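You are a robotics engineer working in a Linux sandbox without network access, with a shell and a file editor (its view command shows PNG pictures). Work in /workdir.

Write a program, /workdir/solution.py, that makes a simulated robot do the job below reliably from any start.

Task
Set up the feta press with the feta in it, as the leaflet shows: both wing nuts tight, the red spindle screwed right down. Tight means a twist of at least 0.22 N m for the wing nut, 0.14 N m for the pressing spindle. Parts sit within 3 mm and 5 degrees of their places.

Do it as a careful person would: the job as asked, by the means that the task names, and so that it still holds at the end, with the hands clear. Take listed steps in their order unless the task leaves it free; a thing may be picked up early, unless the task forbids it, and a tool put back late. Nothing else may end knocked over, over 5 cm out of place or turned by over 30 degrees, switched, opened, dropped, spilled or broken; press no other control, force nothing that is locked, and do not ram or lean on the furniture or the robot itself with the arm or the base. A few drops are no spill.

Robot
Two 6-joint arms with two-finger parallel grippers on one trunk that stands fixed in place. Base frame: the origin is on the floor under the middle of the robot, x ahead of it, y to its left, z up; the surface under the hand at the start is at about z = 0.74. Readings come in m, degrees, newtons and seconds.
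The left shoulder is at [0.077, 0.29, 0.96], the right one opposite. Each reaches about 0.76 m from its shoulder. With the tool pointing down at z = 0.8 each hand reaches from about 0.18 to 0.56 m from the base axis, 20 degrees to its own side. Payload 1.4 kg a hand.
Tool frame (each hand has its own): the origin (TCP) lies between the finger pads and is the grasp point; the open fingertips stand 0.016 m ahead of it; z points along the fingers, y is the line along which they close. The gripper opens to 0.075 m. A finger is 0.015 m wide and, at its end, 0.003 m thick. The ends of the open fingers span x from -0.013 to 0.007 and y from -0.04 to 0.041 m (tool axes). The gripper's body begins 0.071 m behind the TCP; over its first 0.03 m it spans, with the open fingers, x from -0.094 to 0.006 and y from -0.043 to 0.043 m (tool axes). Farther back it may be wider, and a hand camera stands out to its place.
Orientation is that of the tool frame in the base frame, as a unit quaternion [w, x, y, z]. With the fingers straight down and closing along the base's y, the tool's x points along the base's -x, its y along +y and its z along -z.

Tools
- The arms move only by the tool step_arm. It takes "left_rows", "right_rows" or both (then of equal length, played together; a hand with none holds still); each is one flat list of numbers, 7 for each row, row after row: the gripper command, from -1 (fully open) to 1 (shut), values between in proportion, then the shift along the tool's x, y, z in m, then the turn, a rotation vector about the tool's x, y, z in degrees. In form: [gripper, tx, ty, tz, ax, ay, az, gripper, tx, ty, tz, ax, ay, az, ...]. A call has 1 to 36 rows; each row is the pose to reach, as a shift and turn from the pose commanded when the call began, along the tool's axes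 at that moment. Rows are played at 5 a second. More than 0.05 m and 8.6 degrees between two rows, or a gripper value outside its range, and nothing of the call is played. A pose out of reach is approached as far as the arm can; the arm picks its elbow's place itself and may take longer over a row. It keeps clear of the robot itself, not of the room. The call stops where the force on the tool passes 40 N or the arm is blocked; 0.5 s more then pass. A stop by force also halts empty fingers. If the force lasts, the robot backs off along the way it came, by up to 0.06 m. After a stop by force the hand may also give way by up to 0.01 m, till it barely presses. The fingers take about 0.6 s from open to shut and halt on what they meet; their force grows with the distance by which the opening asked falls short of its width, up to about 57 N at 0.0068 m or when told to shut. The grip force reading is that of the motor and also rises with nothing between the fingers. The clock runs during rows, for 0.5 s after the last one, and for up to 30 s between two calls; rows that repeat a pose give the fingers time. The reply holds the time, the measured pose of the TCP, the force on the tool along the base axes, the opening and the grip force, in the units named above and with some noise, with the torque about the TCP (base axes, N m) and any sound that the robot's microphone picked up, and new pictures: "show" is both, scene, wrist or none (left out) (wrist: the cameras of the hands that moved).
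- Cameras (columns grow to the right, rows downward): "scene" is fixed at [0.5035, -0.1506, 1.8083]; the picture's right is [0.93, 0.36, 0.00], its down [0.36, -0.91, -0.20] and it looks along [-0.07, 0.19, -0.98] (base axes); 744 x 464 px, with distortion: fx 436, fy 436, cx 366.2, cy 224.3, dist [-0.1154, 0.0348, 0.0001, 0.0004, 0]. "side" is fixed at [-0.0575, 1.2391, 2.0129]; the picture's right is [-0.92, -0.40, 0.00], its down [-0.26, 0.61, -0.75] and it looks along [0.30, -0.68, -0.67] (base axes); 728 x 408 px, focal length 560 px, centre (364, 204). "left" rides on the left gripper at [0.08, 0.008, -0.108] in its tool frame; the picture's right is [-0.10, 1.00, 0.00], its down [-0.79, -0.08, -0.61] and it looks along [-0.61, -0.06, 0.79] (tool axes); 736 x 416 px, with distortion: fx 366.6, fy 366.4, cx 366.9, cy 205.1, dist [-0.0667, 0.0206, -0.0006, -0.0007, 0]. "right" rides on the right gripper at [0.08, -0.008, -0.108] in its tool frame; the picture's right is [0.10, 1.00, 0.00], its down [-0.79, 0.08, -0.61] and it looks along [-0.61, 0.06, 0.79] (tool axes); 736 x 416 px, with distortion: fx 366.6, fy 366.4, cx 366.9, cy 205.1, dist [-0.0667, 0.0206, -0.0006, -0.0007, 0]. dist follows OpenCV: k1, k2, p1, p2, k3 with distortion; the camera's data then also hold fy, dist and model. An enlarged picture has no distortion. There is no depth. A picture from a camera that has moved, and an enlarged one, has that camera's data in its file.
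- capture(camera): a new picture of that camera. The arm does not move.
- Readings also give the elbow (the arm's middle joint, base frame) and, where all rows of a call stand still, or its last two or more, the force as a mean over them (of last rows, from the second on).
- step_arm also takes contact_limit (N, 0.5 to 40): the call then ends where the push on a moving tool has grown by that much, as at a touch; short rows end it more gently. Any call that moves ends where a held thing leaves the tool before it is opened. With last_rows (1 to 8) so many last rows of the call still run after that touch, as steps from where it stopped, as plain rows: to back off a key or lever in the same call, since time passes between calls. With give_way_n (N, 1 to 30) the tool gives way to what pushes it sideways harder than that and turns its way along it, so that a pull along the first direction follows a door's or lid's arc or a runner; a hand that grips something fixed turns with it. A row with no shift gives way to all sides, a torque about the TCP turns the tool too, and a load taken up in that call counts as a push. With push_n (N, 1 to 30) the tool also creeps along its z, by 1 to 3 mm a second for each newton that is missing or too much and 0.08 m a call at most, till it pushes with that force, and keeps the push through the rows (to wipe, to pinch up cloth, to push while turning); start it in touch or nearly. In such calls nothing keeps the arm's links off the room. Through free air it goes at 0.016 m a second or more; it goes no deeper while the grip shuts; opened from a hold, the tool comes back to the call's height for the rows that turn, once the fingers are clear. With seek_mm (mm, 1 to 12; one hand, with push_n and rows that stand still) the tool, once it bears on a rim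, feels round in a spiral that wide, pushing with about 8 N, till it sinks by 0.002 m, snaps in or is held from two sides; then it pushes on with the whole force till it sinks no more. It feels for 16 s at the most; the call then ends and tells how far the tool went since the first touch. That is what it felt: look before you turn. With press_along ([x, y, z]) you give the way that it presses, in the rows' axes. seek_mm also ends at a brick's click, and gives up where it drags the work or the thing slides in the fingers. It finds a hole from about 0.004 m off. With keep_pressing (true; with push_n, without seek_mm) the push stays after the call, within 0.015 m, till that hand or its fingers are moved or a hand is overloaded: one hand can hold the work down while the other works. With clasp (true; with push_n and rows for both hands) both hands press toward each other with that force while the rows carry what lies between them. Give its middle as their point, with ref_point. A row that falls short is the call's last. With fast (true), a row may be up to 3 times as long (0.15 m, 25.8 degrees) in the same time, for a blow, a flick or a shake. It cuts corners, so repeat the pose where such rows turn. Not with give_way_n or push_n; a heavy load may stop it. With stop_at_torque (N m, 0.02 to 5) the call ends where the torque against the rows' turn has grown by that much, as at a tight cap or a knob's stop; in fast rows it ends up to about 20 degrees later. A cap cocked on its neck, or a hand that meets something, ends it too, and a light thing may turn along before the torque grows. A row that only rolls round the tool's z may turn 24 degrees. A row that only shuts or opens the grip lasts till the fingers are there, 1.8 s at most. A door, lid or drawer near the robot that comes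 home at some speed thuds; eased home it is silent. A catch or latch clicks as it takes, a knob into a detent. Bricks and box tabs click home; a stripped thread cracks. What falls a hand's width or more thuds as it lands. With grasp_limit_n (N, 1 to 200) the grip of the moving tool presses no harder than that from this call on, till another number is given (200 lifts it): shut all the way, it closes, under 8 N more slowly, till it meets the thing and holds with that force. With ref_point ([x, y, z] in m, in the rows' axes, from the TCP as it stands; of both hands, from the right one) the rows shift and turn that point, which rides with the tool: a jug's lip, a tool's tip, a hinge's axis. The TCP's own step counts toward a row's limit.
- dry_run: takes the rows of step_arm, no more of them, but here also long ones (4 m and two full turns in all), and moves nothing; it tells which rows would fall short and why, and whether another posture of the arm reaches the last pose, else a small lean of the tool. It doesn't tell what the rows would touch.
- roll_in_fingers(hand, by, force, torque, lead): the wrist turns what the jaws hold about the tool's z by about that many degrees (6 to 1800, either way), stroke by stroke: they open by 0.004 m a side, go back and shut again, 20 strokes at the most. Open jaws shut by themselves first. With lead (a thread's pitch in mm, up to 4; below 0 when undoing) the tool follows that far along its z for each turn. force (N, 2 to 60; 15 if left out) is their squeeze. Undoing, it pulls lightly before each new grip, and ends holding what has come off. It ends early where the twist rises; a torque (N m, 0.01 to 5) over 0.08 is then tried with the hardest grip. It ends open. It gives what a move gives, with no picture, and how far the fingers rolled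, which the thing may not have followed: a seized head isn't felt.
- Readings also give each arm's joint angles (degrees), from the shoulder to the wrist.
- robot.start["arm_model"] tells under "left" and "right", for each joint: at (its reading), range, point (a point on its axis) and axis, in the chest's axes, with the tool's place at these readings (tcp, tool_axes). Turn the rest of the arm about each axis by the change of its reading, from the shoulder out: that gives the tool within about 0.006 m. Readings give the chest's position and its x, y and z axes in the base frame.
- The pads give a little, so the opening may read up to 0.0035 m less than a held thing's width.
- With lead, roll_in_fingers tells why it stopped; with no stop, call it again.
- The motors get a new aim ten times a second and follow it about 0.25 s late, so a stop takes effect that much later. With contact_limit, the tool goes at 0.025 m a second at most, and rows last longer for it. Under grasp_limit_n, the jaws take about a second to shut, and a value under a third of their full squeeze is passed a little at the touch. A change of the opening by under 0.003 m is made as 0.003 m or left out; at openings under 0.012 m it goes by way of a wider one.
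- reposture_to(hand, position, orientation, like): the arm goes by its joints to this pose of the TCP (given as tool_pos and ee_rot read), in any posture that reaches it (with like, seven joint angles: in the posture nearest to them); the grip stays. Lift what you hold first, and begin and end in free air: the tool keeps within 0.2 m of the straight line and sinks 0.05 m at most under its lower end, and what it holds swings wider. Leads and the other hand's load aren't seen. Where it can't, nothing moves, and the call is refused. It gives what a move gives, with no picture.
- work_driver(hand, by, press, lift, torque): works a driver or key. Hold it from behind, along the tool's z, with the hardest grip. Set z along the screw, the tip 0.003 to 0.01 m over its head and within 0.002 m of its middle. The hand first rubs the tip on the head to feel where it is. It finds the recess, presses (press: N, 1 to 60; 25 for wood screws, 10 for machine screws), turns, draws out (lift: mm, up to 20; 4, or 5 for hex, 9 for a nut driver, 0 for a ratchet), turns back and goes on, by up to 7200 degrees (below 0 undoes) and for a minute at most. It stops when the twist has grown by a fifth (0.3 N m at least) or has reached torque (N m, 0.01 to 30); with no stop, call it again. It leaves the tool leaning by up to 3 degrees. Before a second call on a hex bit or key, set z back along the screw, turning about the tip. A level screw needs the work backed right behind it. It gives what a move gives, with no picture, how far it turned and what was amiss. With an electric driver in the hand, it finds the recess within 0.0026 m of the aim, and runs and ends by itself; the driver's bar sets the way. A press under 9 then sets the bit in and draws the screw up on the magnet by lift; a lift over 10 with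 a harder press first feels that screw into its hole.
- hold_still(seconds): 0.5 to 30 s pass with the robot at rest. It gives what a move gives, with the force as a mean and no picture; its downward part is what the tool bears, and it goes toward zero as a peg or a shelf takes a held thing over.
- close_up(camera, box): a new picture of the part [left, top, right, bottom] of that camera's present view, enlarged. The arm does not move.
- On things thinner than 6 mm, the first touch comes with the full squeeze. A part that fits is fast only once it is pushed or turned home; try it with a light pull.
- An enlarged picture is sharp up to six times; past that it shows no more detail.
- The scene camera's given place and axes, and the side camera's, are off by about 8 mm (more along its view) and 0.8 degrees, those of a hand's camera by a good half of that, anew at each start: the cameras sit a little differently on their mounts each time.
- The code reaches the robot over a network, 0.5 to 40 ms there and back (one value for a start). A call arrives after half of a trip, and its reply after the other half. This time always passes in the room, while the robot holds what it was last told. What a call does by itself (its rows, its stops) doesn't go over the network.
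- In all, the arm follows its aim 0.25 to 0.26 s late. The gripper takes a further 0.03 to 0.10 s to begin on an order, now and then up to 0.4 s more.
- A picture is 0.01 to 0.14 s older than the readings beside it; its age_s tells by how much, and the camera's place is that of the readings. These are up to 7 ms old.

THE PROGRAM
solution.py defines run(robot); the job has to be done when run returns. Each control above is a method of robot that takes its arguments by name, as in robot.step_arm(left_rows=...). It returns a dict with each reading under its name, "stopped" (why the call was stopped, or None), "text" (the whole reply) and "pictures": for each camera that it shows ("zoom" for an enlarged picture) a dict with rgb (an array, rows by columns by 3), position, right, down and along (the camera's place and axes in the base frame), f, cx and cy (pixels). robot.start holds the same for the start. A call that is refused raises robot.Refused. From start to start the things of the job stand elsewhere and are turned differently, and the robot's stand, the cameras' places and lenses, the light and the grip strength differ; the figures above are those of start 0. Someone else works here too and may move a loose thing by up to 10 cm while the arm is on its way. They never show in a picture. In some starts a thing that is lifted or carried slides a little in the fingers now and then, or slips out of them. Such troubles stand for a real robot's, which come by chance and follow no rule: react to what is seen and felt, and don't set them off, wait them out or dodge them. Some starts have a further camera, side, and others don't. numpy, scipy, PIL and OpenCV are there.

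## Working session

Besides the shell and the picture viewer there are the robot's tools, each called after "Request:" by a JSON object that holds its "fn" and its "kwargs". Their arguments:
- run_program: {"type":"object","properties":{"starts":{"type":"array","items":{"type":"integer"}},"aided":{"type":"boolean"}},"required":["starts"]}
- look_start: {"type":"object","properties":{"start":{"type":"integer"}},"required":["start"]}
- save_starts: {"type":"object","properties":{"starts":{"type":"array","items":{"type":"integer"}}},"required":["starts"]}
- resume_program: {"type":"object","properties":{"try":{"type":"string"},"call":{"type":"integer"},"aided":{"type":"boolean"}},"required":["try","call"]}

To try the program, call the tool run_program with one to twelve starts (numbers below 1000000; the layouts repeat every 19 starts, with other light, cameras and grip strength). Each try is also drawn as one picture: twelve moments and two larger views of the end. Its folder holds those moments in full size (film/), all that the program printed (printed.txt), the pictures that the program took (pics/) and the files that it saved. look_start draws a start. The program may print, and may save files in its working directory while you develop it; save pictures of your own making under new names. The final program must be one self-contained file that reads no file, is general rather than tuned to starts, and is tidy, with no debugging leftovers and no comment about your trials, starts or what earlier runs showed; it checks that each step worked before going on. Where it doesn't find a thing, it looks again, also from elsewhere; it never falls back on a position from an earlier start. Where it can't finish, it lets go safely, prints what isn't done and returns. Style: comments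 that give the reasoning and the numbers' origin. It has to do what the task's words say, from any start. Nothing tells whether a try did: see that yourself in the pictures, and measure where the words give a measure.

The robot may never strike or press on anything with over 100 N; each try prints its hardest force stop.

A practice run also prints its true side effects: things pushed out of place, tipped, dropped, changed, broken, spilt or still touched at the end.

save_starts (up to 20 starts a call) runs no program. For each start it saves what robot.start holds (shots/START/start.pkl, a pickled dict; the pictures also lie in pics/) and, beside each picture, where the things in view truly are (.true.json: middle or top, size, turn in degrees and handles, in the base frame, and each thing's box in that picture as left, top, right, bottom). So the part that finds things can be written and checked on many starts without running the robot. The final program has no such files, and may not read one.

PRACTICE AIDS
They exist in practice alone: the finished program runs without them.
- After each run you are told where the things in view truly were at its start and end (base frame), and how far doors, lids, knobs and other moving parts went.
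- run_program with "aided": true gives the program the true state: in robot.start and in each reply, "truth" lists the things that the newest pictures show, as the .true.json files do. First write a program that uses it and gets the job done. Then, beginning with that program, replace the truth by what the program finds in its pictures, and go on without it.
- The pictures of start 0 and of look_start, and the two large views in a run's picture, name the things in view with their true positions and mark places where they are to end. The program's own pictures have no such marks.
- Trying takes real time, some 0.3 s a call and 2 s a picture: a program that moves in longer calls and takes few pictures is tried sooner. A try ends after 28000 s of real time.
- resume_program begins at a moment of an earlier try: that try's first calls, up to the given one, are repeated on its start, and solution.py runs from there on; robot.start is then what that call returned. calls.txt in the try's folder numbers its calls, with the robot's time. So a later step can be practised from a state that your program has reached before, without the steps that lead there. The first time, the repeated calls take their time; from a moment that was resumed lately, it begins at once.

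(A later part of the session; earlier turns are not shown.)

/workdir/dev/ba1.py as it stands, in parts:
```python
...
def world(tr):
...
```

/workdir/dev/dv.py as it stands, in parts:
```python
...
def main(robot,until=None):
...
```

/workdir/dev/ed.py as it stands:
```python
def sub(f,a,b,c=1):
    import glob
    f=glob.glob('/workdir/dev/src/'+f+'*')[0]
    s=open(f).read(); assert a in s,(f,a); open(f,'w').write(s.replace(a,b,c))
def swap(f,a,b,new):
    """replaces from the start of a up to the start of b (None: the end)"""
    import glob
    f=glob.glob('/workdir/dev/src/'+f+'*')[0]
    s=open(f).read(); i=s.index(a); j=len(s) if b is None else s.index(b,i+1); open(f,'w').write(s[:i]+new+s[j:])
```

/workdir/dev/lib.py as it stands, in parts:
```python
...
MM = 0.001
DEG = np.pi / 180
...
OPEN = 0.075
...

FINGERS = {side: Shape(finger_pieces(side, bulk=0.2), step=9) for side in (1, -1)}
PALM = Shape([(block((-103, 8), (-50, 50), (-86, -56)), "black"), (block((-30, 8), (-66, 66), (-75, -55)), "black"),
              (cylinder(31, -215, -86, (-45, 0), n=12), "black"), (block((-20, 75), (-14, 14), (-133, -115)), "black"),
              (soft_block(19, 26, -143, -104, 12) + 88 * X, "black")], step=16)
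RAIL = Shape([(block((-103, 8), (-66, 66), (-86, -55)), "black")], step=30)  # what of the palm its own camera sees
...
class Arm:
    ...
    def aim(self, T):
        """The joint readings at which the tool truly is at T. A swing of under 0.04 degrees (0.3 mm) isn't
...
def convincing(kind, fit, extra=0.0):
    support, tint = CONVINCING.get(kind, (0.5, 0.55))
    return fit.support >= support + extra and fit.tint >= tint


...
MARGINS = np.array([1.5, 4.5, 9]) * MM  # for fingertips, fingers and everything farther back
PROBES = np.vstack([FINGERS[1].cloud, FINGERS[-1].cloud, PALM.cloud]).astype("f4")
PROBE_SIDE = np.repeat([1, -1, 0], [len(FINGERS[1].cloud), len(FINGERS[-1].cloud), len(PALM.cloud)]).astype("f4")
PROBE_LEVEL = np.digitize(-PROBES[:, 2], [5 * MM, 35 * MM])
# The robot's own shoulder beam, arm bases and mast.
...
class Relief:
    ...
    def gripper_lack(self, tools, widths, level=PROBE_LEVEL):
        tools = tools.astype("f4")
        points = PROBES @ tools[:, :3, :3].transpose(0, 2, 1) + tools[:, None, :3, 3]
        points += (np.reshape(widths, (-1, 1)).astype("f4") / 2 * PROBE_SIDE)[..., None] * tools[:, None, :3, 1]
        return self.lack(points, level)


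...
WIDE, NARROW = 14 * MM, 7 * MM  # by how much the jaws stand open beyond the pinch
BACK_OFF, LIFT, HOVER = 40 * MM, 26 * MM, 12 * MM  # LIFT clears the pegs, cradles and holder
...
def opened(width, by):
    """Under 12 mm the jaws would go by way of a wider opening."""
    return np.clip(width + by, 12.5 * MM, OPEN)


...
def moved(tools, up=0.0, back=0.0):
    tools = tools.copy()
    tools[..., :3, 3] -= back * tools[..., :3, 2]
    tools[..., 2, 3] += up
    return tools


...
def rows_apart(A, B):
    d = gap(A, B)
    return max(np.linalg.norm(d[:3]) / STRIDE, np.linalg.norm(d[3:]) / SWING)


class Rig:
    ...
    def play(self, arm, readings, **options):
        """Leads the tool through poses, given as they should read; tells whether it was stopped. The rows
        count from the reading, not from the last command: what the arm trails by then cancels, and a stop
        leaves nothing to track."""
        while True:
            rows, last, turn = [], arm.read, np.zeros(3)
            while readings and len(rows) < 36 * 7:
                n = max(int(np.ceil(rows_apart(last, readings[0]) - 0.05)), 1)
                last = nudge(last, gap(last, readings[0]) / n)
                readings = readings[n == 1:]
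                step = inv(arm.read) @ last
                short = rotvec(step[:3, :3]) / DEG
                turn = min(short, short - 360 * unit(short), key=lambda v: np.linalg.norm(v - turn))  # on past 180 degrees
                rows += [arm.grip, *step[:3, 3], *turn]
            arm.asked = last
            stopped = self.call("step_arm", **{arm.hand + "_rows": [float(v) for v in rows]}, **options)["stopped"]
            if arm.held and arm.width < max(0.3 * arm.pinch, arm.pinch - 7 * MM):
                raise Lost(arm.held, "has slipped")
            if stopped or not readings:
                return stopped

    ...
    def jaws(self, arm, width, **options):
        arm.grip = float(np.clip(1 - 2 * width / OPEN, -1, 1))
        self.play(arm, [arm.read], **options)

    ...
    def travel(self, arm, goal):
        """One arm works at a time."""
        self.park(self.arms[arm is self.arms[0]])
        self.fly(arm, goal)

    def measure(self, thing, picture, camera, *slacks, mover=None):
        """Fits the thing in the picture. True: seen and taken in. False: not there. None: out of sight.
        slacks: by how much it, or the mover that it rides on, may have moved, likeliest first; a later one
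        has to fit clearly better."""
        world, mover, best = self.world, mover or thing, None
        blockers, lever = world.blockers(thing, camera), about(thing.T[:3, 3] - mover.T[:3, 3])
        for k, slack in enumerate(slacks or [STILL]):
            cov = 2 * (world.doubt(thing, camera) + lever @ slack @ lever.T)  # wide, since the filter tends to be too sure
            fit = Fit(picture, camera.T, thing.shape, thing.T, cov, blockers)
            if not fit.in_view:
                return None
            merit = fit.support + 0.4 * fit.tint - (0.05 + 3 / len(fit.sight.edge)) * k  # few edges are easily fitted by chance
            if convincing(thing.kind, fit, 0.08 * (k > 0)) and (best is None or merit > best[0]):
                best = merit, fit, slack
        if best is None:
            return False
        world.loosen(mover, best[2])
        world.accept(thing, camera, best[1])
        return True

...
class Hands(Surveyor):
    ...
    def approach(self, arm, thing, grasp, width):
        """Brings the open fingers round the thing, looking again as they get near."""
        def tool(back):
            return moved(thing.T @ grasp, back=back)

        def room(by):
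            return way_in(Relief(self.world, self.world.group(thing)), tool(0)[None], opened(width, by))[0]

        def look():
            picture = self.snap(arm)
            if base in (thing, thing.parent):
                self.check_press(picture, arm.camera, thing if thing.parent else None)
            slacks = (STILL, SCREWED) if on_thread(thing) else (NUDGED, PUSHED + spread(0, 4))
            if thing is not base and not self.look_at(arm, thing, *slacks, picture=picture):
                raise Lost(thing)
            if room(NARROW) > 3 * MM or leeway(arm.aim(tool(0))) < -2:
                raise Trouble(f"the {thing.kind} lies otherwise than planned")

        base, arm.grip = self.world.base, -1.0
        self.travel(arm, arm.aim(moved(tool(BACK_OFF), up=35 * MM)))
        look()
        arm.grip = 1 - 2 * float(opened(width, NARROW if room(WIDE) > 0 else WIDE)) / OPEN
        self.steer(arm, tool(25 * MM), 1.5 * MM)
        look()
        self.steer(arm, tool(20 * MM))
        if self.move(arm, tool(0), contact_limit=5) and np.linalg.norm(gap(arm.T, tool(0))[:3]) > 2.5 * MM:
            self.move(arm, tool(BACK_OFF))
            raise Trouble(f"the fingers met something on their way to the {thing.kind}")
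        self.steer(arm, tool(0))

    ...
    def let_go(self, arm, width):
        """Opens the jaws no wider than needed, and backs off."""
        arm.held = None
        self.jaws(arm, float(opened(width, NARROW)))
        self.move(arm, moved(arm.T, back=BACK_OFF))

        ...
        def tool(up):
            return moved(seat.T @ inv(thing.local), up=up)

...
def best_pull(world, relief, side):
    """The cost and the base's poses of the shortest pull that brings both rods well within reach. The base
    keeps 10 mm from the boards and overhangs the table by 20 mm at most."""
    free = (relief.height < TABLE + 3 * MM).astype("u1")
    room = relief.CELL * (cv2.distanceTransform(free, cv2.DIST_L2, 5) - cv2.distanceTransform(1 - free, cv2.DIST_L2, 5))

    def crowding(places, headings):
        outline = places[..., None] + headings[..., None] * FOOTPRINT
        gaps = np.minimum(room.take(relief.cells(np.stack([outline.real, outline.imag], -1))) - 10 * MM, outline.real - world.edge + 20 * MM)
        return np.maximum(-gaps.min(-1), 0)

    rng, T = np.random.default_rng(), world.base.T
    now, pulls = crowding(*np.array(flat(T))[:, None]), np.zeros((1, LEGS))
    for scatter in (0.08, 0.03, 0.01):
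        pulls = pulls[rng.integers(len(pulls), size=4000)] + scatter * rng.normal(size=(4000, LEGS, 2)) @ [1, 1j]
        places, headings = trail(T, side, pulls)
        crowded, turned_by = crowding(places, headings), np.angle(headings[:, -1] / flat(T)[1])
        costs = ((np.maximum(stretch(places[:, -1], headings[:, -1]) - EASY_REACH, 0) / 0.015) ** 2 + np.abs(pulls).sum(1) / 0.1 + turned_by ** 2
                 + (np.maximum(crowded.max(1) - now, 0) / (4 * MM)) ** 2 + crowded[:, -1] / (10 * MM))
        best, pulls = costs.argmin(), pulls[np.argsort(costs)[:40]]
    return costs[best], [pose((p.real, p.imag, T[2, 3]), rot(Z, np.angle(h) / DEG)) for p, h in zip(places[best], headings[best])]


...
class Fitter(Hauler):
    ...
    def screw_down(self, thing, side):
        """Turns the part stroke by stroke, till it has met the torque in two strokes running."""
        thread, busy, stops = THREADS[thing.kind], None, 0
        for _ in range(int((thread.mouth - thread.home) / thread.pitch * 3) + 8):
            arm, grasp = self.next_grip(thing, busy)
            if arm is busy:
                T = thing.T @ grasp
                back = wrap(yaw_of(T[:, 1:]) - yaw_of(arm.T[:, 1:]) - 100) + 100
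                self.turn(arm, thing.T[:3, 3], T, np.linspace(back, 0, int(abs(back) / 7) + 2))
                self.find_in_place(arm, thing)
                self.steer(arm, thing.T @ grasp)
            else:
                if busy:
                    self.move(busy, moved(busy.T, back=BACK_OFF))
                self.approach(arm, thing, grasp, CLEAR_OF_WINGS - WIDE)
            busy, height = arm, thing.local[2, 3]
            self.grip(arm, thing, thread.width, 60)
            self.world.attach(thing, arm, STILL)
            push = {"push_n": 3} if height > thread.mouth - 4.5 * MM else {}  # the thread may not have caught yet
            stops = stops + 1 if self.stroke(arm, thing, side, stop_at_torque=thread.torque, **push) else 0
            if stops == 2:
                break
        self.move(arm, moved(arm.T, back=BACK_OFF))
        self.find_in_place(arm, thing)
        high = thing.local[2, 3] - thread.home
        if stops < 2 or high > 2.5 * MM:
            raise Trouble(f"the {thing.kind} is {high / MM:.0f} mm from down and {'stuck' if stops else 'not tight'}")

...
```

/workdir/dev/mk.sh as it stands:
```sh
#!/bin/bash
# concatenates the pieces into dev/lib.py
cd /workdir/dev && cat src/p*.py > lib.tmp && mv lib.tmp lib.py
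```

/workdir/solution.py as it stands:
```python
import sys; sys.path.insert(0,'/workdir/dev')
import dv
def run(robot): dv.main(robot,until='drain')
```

View /tmp/m.png

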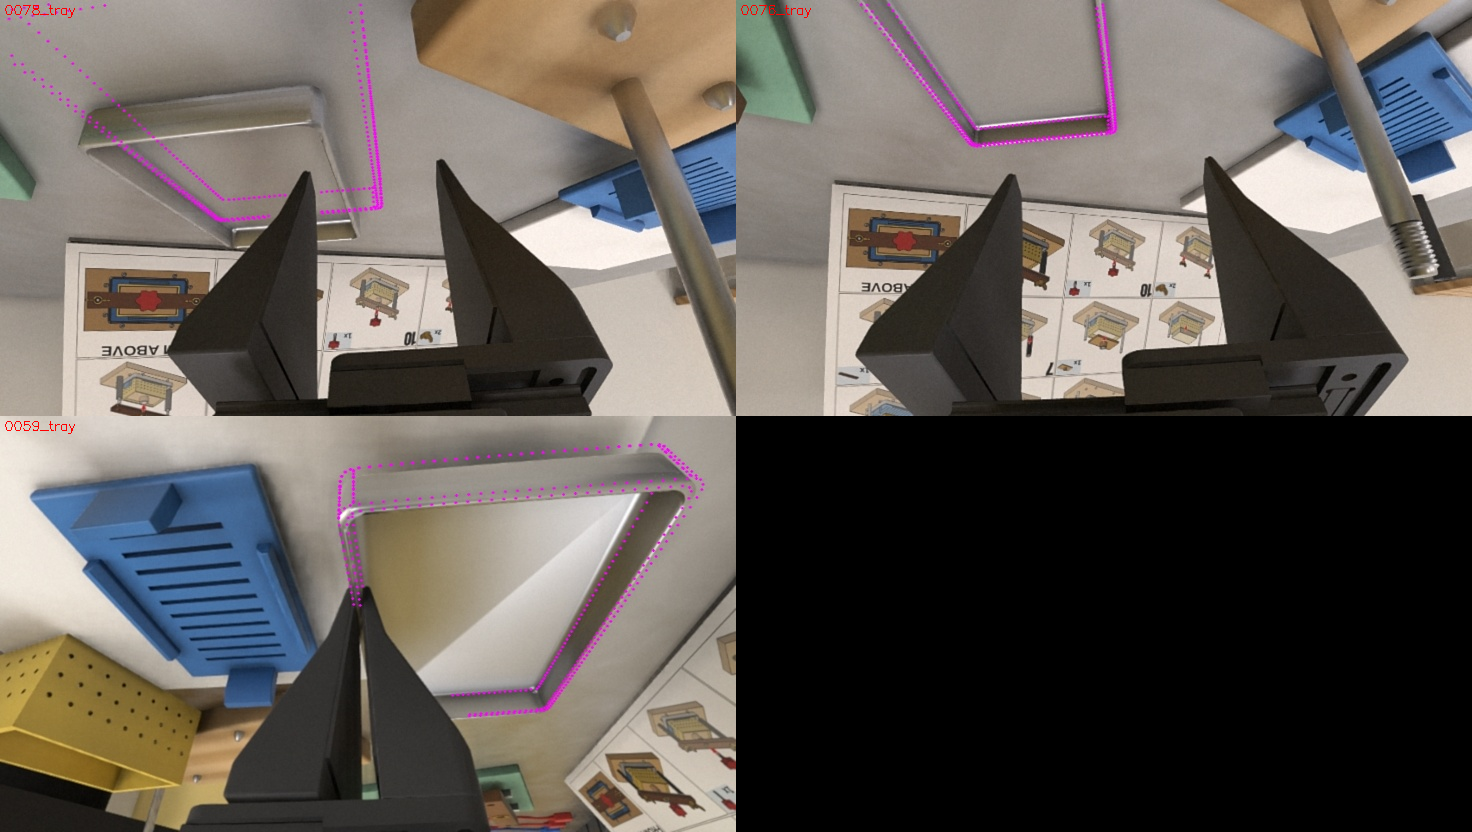

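```bash
cd /workdir/dev; python3 -c "
from lib import *
print(len(PROBES),len(PALM.cloud),len(FINGERS[1].cloud))"
cat > /tmp/e.py <<'EOF'
from ed import *
swap('p60','PROBES = ','PROBE_LEVEL','''

def probes_of(shape, spacing):
    """Points that leave no wider gap on the surface, so that no rod can pass between them."""
    points = np.vstack([shape.points, shape.cloud])
    kept, away = [], np.full(len(points), np.inf)
    while away.max() > spacing:
        kept.append(away.argmax())
        away = np.minimum(away, np.linalg.norm(points - points[kept[-1]], axis=1))
    return points[kept]


FINGER_PROBES, PALM_PROBES = np.vstack([FINGERS[1].points[FINGERS[1].points[:, 2] > 0], probes_of(FINGERS[1], 7.5 * MM)]), probes_of(PALM, 11 * MM)
PROBES = np.vstack([FINGER_PROBES, FINGER_PROBES * [1, -1, 1], PALM_PROBES]).astype("f4")
PROBE_SIDE = np.repeat([1, -1, 0], [len(FINGER_PROBES), len(FINGER_PROBES), len(PALM_PROBES)]).astype("f4")
''')
sub('p20','bulk=0.2), step=9)','bulk=0.2), step=2)')
sub('p20','+ 88 * X, "black")], step=16)','+ 88 * X, "black")], step=3)')
sub('p80','''        base, arm.grip = self.world.base, -1.0
        self.travel(arm, arm.aim(moved(tool(BACK_OFF), up=35 * MM)))
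        look()
        arm.grip = 1 - 2 * float(opened(width, NARROW if room(WIDE) > 0 else WIDE)) / OPEN
''','''        base, above = self.world.base, moved(tool(BACK_OFF), up=35 * MM)
        self.travel(arm, arm.aim(moved(above, up=max(Relief(self.world).gripper_lack(above[None], arm.width)[0], 0))))
        look()
        self.jaws(arm, opened(width, NARROW if room(WIDE) > 0 else WIDE), grasp_limit_n=200)  # a limit would slow them
''')
sub('p70','convincing(thing.kind, fit, 0.08 * (k > 0))','convincing(thing.kind, fit, 0.06 if k else -0.06)')
sub('p82','turned_by ** 2','(turned_by / (30 * DEG)) ** 2')
sub('p80','self.jaws(arm, float(opened(width, NARROW)))','self.jaws(arm, opened(width, NARROW))')
EOF
PYTHONPATH=.:$PYTHONPATH python3 /tmp/e.py; ./mk.sh; time python3 -c "
from lib import *
print(len(PROBES),len(PALM.cloud),len(FINGERS[1].cloud),len(FINGER_PROBES),PROBES.min(0),PROBES.max(0),PALM.points.min(0),PALM.points.max(0))"; grep -n "PALM\|FINGERS" lib.py | cut -c1-140
```

```text
368 208 80
568 3758 876 115 [-0.103 -0.066 -0.215] [0.107 0.066 0.016] [-0.103 -0.066 -0.215] [ 0.107  0.066 -0.055]
299:FINGERS = {side: Shape(finger_pieces(side, bulk=0.2), step=2) for side in (1, -1)}
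300:PALM = Shape([(block((-103, 8), (-50, 50), (-86, -56)), "black"), (block((-30, 8), (-66, 66), (-75, -55)), "black"),
308:    return [(FINGERS[side], T @ pose(side * width / 2 * Y)) for side in (1, -1)] + [(PALM, T)]
790:            found += [(RAIL if own and s is PALM else s, T, (0.7 if own else 4) * MM) for s, T in gripper(arm.T, arm.width)]
936:FINGER_PROBES, PALM_PROBES = np.vstack([FINGERS[1].points[FINGERS[1].points[:, 2] > 0], probes_of(FINGERS[1], 7.5 * MM)]), probes_of(PAL
937:PROBES = np.vstack([FINGER_PROBES, FINGER_PROBES * [1, -1, 1], PALM_PROBES]).astype("f4")
938:PROBE_SIDE = np.repeat([1, -1, 0], [len(FINGER_PROBES), len(FINGER_PROBES), len(PALM_PROBES)]).astype("f4")
1027:    return all(part.depth(apply(inv(where), cloud)).max() < -(5 * MM if part is PALM else margin) for part, where in gripper(tool, min(
real	0m2.042s
user	0m2.775s
sys	0m0.126s
```

```bash
cd /workdir/dev; cat > /tmp/e.py <<'EOF'
from ed import *
sub('p70','n = max(int(np.ceil(rows_apart(last, readings[0]) - 0.05)), 1)','n = max(int(np.ceil(rows_apart(last, readings[0]) / (3 if options.get("fast") else 1) - 0.05)), 1)')
sub('p85','np.linspace(back, 0, int(abs(back) / 7) + 2))','np.linspace(back, 0, int(abs(back) / 15) + 2), fast=True)')
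EOF
PYTHONPATH=.:$PYTHONPATH python3 /tmp/e.py; ./mk.sh; sed -i "s/,until='drain'//" ../solution.py
```

```text
(no output)
```

Request:
{"fn": "run_program", "kwargs": {"starts": [19,25,33,31], "aided": true}}

```text
start 19: the program ran to its end; ended at 444 s after 236 calls; force stops 0; side effects: none; picture: runs/031_start19/film.png
truly, at the start (base frame, m): press base middle [0.544, 0.073, 0.807], turned 174.0 degrees; drip tray middle [0.62, 0.324, 0.761], turned -80.0 degrees; drain plate middle [0.5, 0.304, 0.766], turned -80.0 degrees; cheese mould middle [0.36, 0.324, 0.779], turned 87.0 degrees; feta block middle [0.544, -0.147, 0.772], turned -89.0 degrees; pressing plate middle [0.381, -0.139, 0.767], turned 13.0 degrees; cross bar middle [0.63, -0.196, 0.769], turned -89.0 degrees; spacer tube middle [0.439, 0.425, 0.795], turned -80.0 degrees; spacer tube middle [0.538, 0.442, 0.795], turned -80.0 degrees; wing nut middle [0.472, -0.279, 0.76], turned 38.0 degrees; wing nut middle [0.408, -0.292, 0.76], turned 7.0 degrees; pressing spindle middle [0.571, -0.251, 0.783], turned -123.0 degrees; white prep board middle [0.504, 0.34, 0.753], turned -80.0 degrees; green prep board middle [0.51, -0.197, 0.757], turned -89.0 degrees
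truly, at the end (base frame, m): press base middle [0.389, 0.178, 0.807], turned -177.0 degrees; drip tray middle [0.39, 0.179, 0.773], turned 3.0 degrees; drain plate middle [0.391, 0.181, 0.782], turned 3.0 degrees; cheese mould middle [0.391, 0.18, 0.801], turned -177.0 degrees; feta block middle [0.365, 0.062, 0.767], turned -179.0 degrees; pressing plate middle [0.381, -0.139, 0.767], turned 13.0 degrees; cross bar middle [0.63, -0.196, 0.769], turned -89.0 degrees; spacer tube middle [0.453, 0.464, 0.795], turned -87.0 degrees; spacer tube middle [0.553, 0.47, 0.795], turned -87.0 degrees; wing nut middle [0.474, -0.277, 0.76], turned 38.0 degrees; wing nut middle [0.41, -0.292, 0.76], turned 7.0 degrees; pressing spindle middle [0.571, -0.251, 0.783], turned -123.0 degrees
GAVE UP ('feta', 0) there is no way to bring the feta to its place
real 788 cpu 146 ['205:feta has slipped', '217:there is no way to bring feta to its place', '220:there is no way to bring feta to its place', '223:there is no way to bring feta to its place', '226:there is no way to bring feta to its place', '229:there is no way to bring feta to its place', '232:there is no way to bring feta to its place']

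start 25: the program ran to its end; ended at 726 s after 403 calls; force stops 0; side effects: none; picture: runs/031_start25/film.png
truly, at the start (base frame, m): press base middle [0.555, 0.138, 0.807], turned -179.0 degrees; drip tray middle [0.644, 0.363, 0.761], turned -90.0 degrees; drain plate middle [0.515, 0.304, 0.766], turned -96.0 degrees; cheese mould middle [0.379, 0.426, 0.779], turned 104.0 degrees; feta block middle [0.538, -0.104, 0.772], turned -89.0 degrees; pressing plate middle [0.399, -0.047, 0.767], turned -65.0 degrees; cross bar middle [0.624, -0.153, 0.769], turned -89.0 degrees; spacer tube middle [0.482, 0.493, 0.795], turned -90.0 degrees; spacer tube middle [0.582, 0.493, 0.795], turned -90.0 degrees; wing nut middle [0.452, -0.169, 0.76], turned 138.0 degrees; wing nut middle [0.435, -0.249, 0.76], turned -88.0 degrees; pressing spindle middle [0.545, -0.224, 0.783], turned -89.0 degrees; white prep board middle [0.532, 0.398, 0.753], turned -90.0 degrees; green prep board middle [0.504, -0.155, 0.757], turned -89.0 degrees
truly, at the end (base frame, m): press base middle [0.383, 0.158, 0.807], turned -179.0 degrees; drip tray middle [0.384, 0.158, 0.773], turned -179.0 degrees; drain plate middle [0.383, 0.158, 0.782], turned -179.0 degrees; cheese mould middle [0.384, 0.159, 0.801], turned 1.0 degrees; feta block middle [0.383, 0.16, 0.794], turned 1.0 degrees; pressing plate middle [0.385, 0.158, 0.829], turned -179.0 degrees; cross bar middle [0.383, 0.158, 0.857], turned 1.0 degrees; spacer tube middle [0.296, 0.157, 0.807], turned -148.0 degrees; spacer tube middle [0.471, 0.159, 0.807], turned -54.0 degrees; wing nut middle [0.45, -0.167, 0.76], turned 138.0 degrees; wing nut middle [0.435, -0.247, 0.76], turned -88.0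 degrees; pressing spindle middle [0.545, -0.224, 0.783], turned -89.0 degrees
GAVE UP ('nut', 1) there is no way to bring the nut to its place
real 1285 cpu 255 ['59:fingers met something on their way to tray', '381:nut lies otherwise than planned', '384:there is no way to bring nut to its place', '387:there is no way to bring nut to its place', '390:there is no way to bring nut to its place', '393:there is no way to bring nut to its place', '396:there is no way to bring nut to its place', '399:there is no way to bring nut to its place']

start 33: the program ran to its end; ended at 866 s after 411 calls; force stops 0; side effects: none; picture: runs/031_start33/film.png
truly, at the start (base frame, m): press base middle [0.507, 0.08, 0.807], turned -24.0 degrees; drip tray middle [0.614, 0.296, 0.761], turned -102.0 degrees; drain plate middle [0.495, 0.321, 0.766], turned -102.0 degrees; cheese mould middle [0.369, 0.335, 0.779], turned 105.0 degrees; feta block middle [0.304, -0.283, 0.76], turned -76.0 degrees; pressing plate middle [0.329, -0.127, 0.767], turned 57.0 degrees; cross bar middle [0.615, -0.199, 0.769], turned -82.0 degrees; spacer tube middle [0.482, 0.456, 0.795], turned -102.0 degrees; spacer tube middle [0.58, 0.436, 0.795], turned -102.0 degrees; wing nut middle [0.506, -0.196, 0.76], turned 83.0 degrees; wing nut middle [0.399, -0.255, 0.76], turned 169.0 degrees; pressing spindle middle [0.562, -0.304, 0.773], turned 108.0 degrees; white prep board middle [0.511, 0.353, 0.753], turned -102.0 degrees; green prep board middle [0.496, -0.215, 0.757], turned -82.0 degrees; red lead middle [0.656, -0.46, 0.743]
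truly, at the end (base frame, m): press base middle [0.391, 0.157, 0.807], turned 1.0 degrees; drip tray middle [0.392, 0.158, 0.773], turned -179.0 degrees; drain plate middle [0.392, 0.157, 0.782], turned 1.0 degrees; cheese mould middle [0.391, 0.157, 0.801], turned -179.0 degrees; feta block middle [0.39, 0.157, 0.794], turned 0.0 degrees; pressing plate middle [0.392, 0.158, 0.829], turned 1.0 degrees; cross bar middle [0.615, -0.199, 0.769], turned -82.0 degrees; spacer tube middle [0.48, 0.158, 0.807], turned -159.0 degrees; spacer tube middle [0.304, 0.156, 0.807], turned -7.0 degrees; wing nut middle [0.506, -0.196, 0.76], turned 83.0 degrees; wing nut middle [0.399, -0.255, 0.76], turned 169.0 degrees; pressing spindle middle [0.562, -0.304, 0.773], turned 108.0 degrees
GAVE UP ('bar', 0) there is no way to bring the bar to its place
real 1607 cpu 415 ['170:drain sits 6.6 mm aside, 8.8 mm high and 9', '261:place of feta is out of reach', '396:there is no way to bring bar to its place', '398:there is no way to bring bar to its place', '400:there is no way to bring bar to its place', '402:there is no way to bring bar to its place', '404:there is no way to bring bar to its place', '406:there is no way to bring bar to its place', '408:there is no way to bring bar to its place']

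start 31: the program ran to its end; ended at 1509 s after 992 calls; force stops 0; side effects: none; picture: runs/031_start31/film.png
truly, at the start (base frame, m): press base middle [0.466, 0.125, 0.807], turned -4.0 degrees; drip tray middle [0.638, 0.373, 0.759], turned -149.0 degrees; drain plate middle [0.447, 0.3, 0.766], turned -90.0 degrees; cheese mould middle [0.309, 0.275, 0.779], turned 11.0 degrees; feta block middle [0.297, -0.223, 0.767], turned 92.0 degrees; pressing plate middle [0.36, -0.083, 0.765], turned -84.0 degrees; cross bar middle [0.601, -0.206, 0.769], turned -86.0 degrees; spacer tube middle [0.407, 0.43, 0.795], turned -90.0 degrees; spacer tube middle [0.507, 0.43, 0.795], turned -90.0 degrees; wing nut middle [0.417, -0.196, 0.76], turned 175.0 degrees; wing nut middle [0.396, -0.237, 0.76], turned 11.0 degrees; pressing spindle middle [0.507, -0.248, 0.773], turned -72.0 degrees; white prep board middle [0.457, 0.335, 0.753], turned -90.0 degrees; green prep board middle [0.481, -0.214, 0.757], turned -86.0 degrees; red lead middle [0.606, -0.46, 0.743]; blue lead middle [0.606, -0.61, 0.743]
truly, at the end (base frame, m): press base middle [0.376, 0.134, 0.807], turned -9.0 degrees; drip tray middle [0.377, 0.134, 0.773], turned 171.0 degrees; drain plate middle [0.377, 0.136, 0.782], turned -9.0 degrees; cheese mould middle [0.376, 0.137, 0.801], turned -9.0 degrees; feta block middle [0.375, 0.139, 0.794], turned -9.0 degrees; pressing plate middle [0.375, 0.136, 0.829], turned 171.0 degrees; cross bar middle [0.377, 0.134, 0.857], turned -8.0 degrees; spacer tube middle [0.29, 0.148, 0.807], turned -9.0 degrees; spacer tube middle [0.463, 0.121, 0.807], turned -89.0 degrees; wing nut middle [0.289, 0.147, 0.875], turned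 -141.0 degrees; wing nut middle [0.463, 0.121, 0.875], turned -4.0 degrees; pressing spindle middle [0.377, 0.134, 0.876], turned 130.0 degrees
DONE real 2685 cpu 185 ["115:base isn't where it was", '860:spindle has slipped']
```

```bash
cd /workdir; ls; ls dev dev/src; wc -l dev/src/*.py; ls runs | tail -20
```

```text
dev
pics
runs
shots
solution.py
start0
dev:
__pycache__
ba0.py
ba1.pkl
ba1.py
col0.pkl
col0.py
dv.py
ed.py
err0.py
err1.py
err2.py
err3.py
fin0.pkl
fin0.py
lay0.py
lg
lib.py
lib0.py
mk.sh
mkworld.py
mod0.py
mont.py
mv0.py
mv1.py
mv2.py
mv3.py
mv4.py
off.py
plot.py
src
src_ctx2
t_fit.py
t_fix.py
t_scan.py
t_tray.py
t_tray2.py
t_tray3.py
tru.py
x0.py
x1.py
x2.py
x3.py
x4.py
x5.py
x6.py
xs.py

dev/src:
p00_head.py
p10_shape.py
p20_parts.py
p30_picture.py
p40_world.py
p50_survey.py
p60_plan.py
p70_rig.py
p80_handle.py
p82_drag.py
p85_screw.py
p90_job.py
    79 dev/src/p00_head.py
   133 dev/src/p10_shape.py
    96 dev/src/p20_parts.py
   236 dev/src/p30_picture.py
   270 dev/src/p40_world.py
   103 dev/src/p50_survey.py
   238 dev/src/p60_plan.py
   364 dev/src/p70_rig.py
   224 dev/src/p80_handle.py
   110 dev/src/p82_drag.py
   130 dev/src/p85_screw.py
   110 dev/src/p90_job.py
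  2093 total
020_start8
021_start8
022_start8
023_start8
024_start8
025_start8
026_start8
027_start8
028_start8
029_start8
030_start19
030_start20
030_start25
030_start29
030_start30
030_start33
031_start19
031_start25
031_start31
031_start33
```

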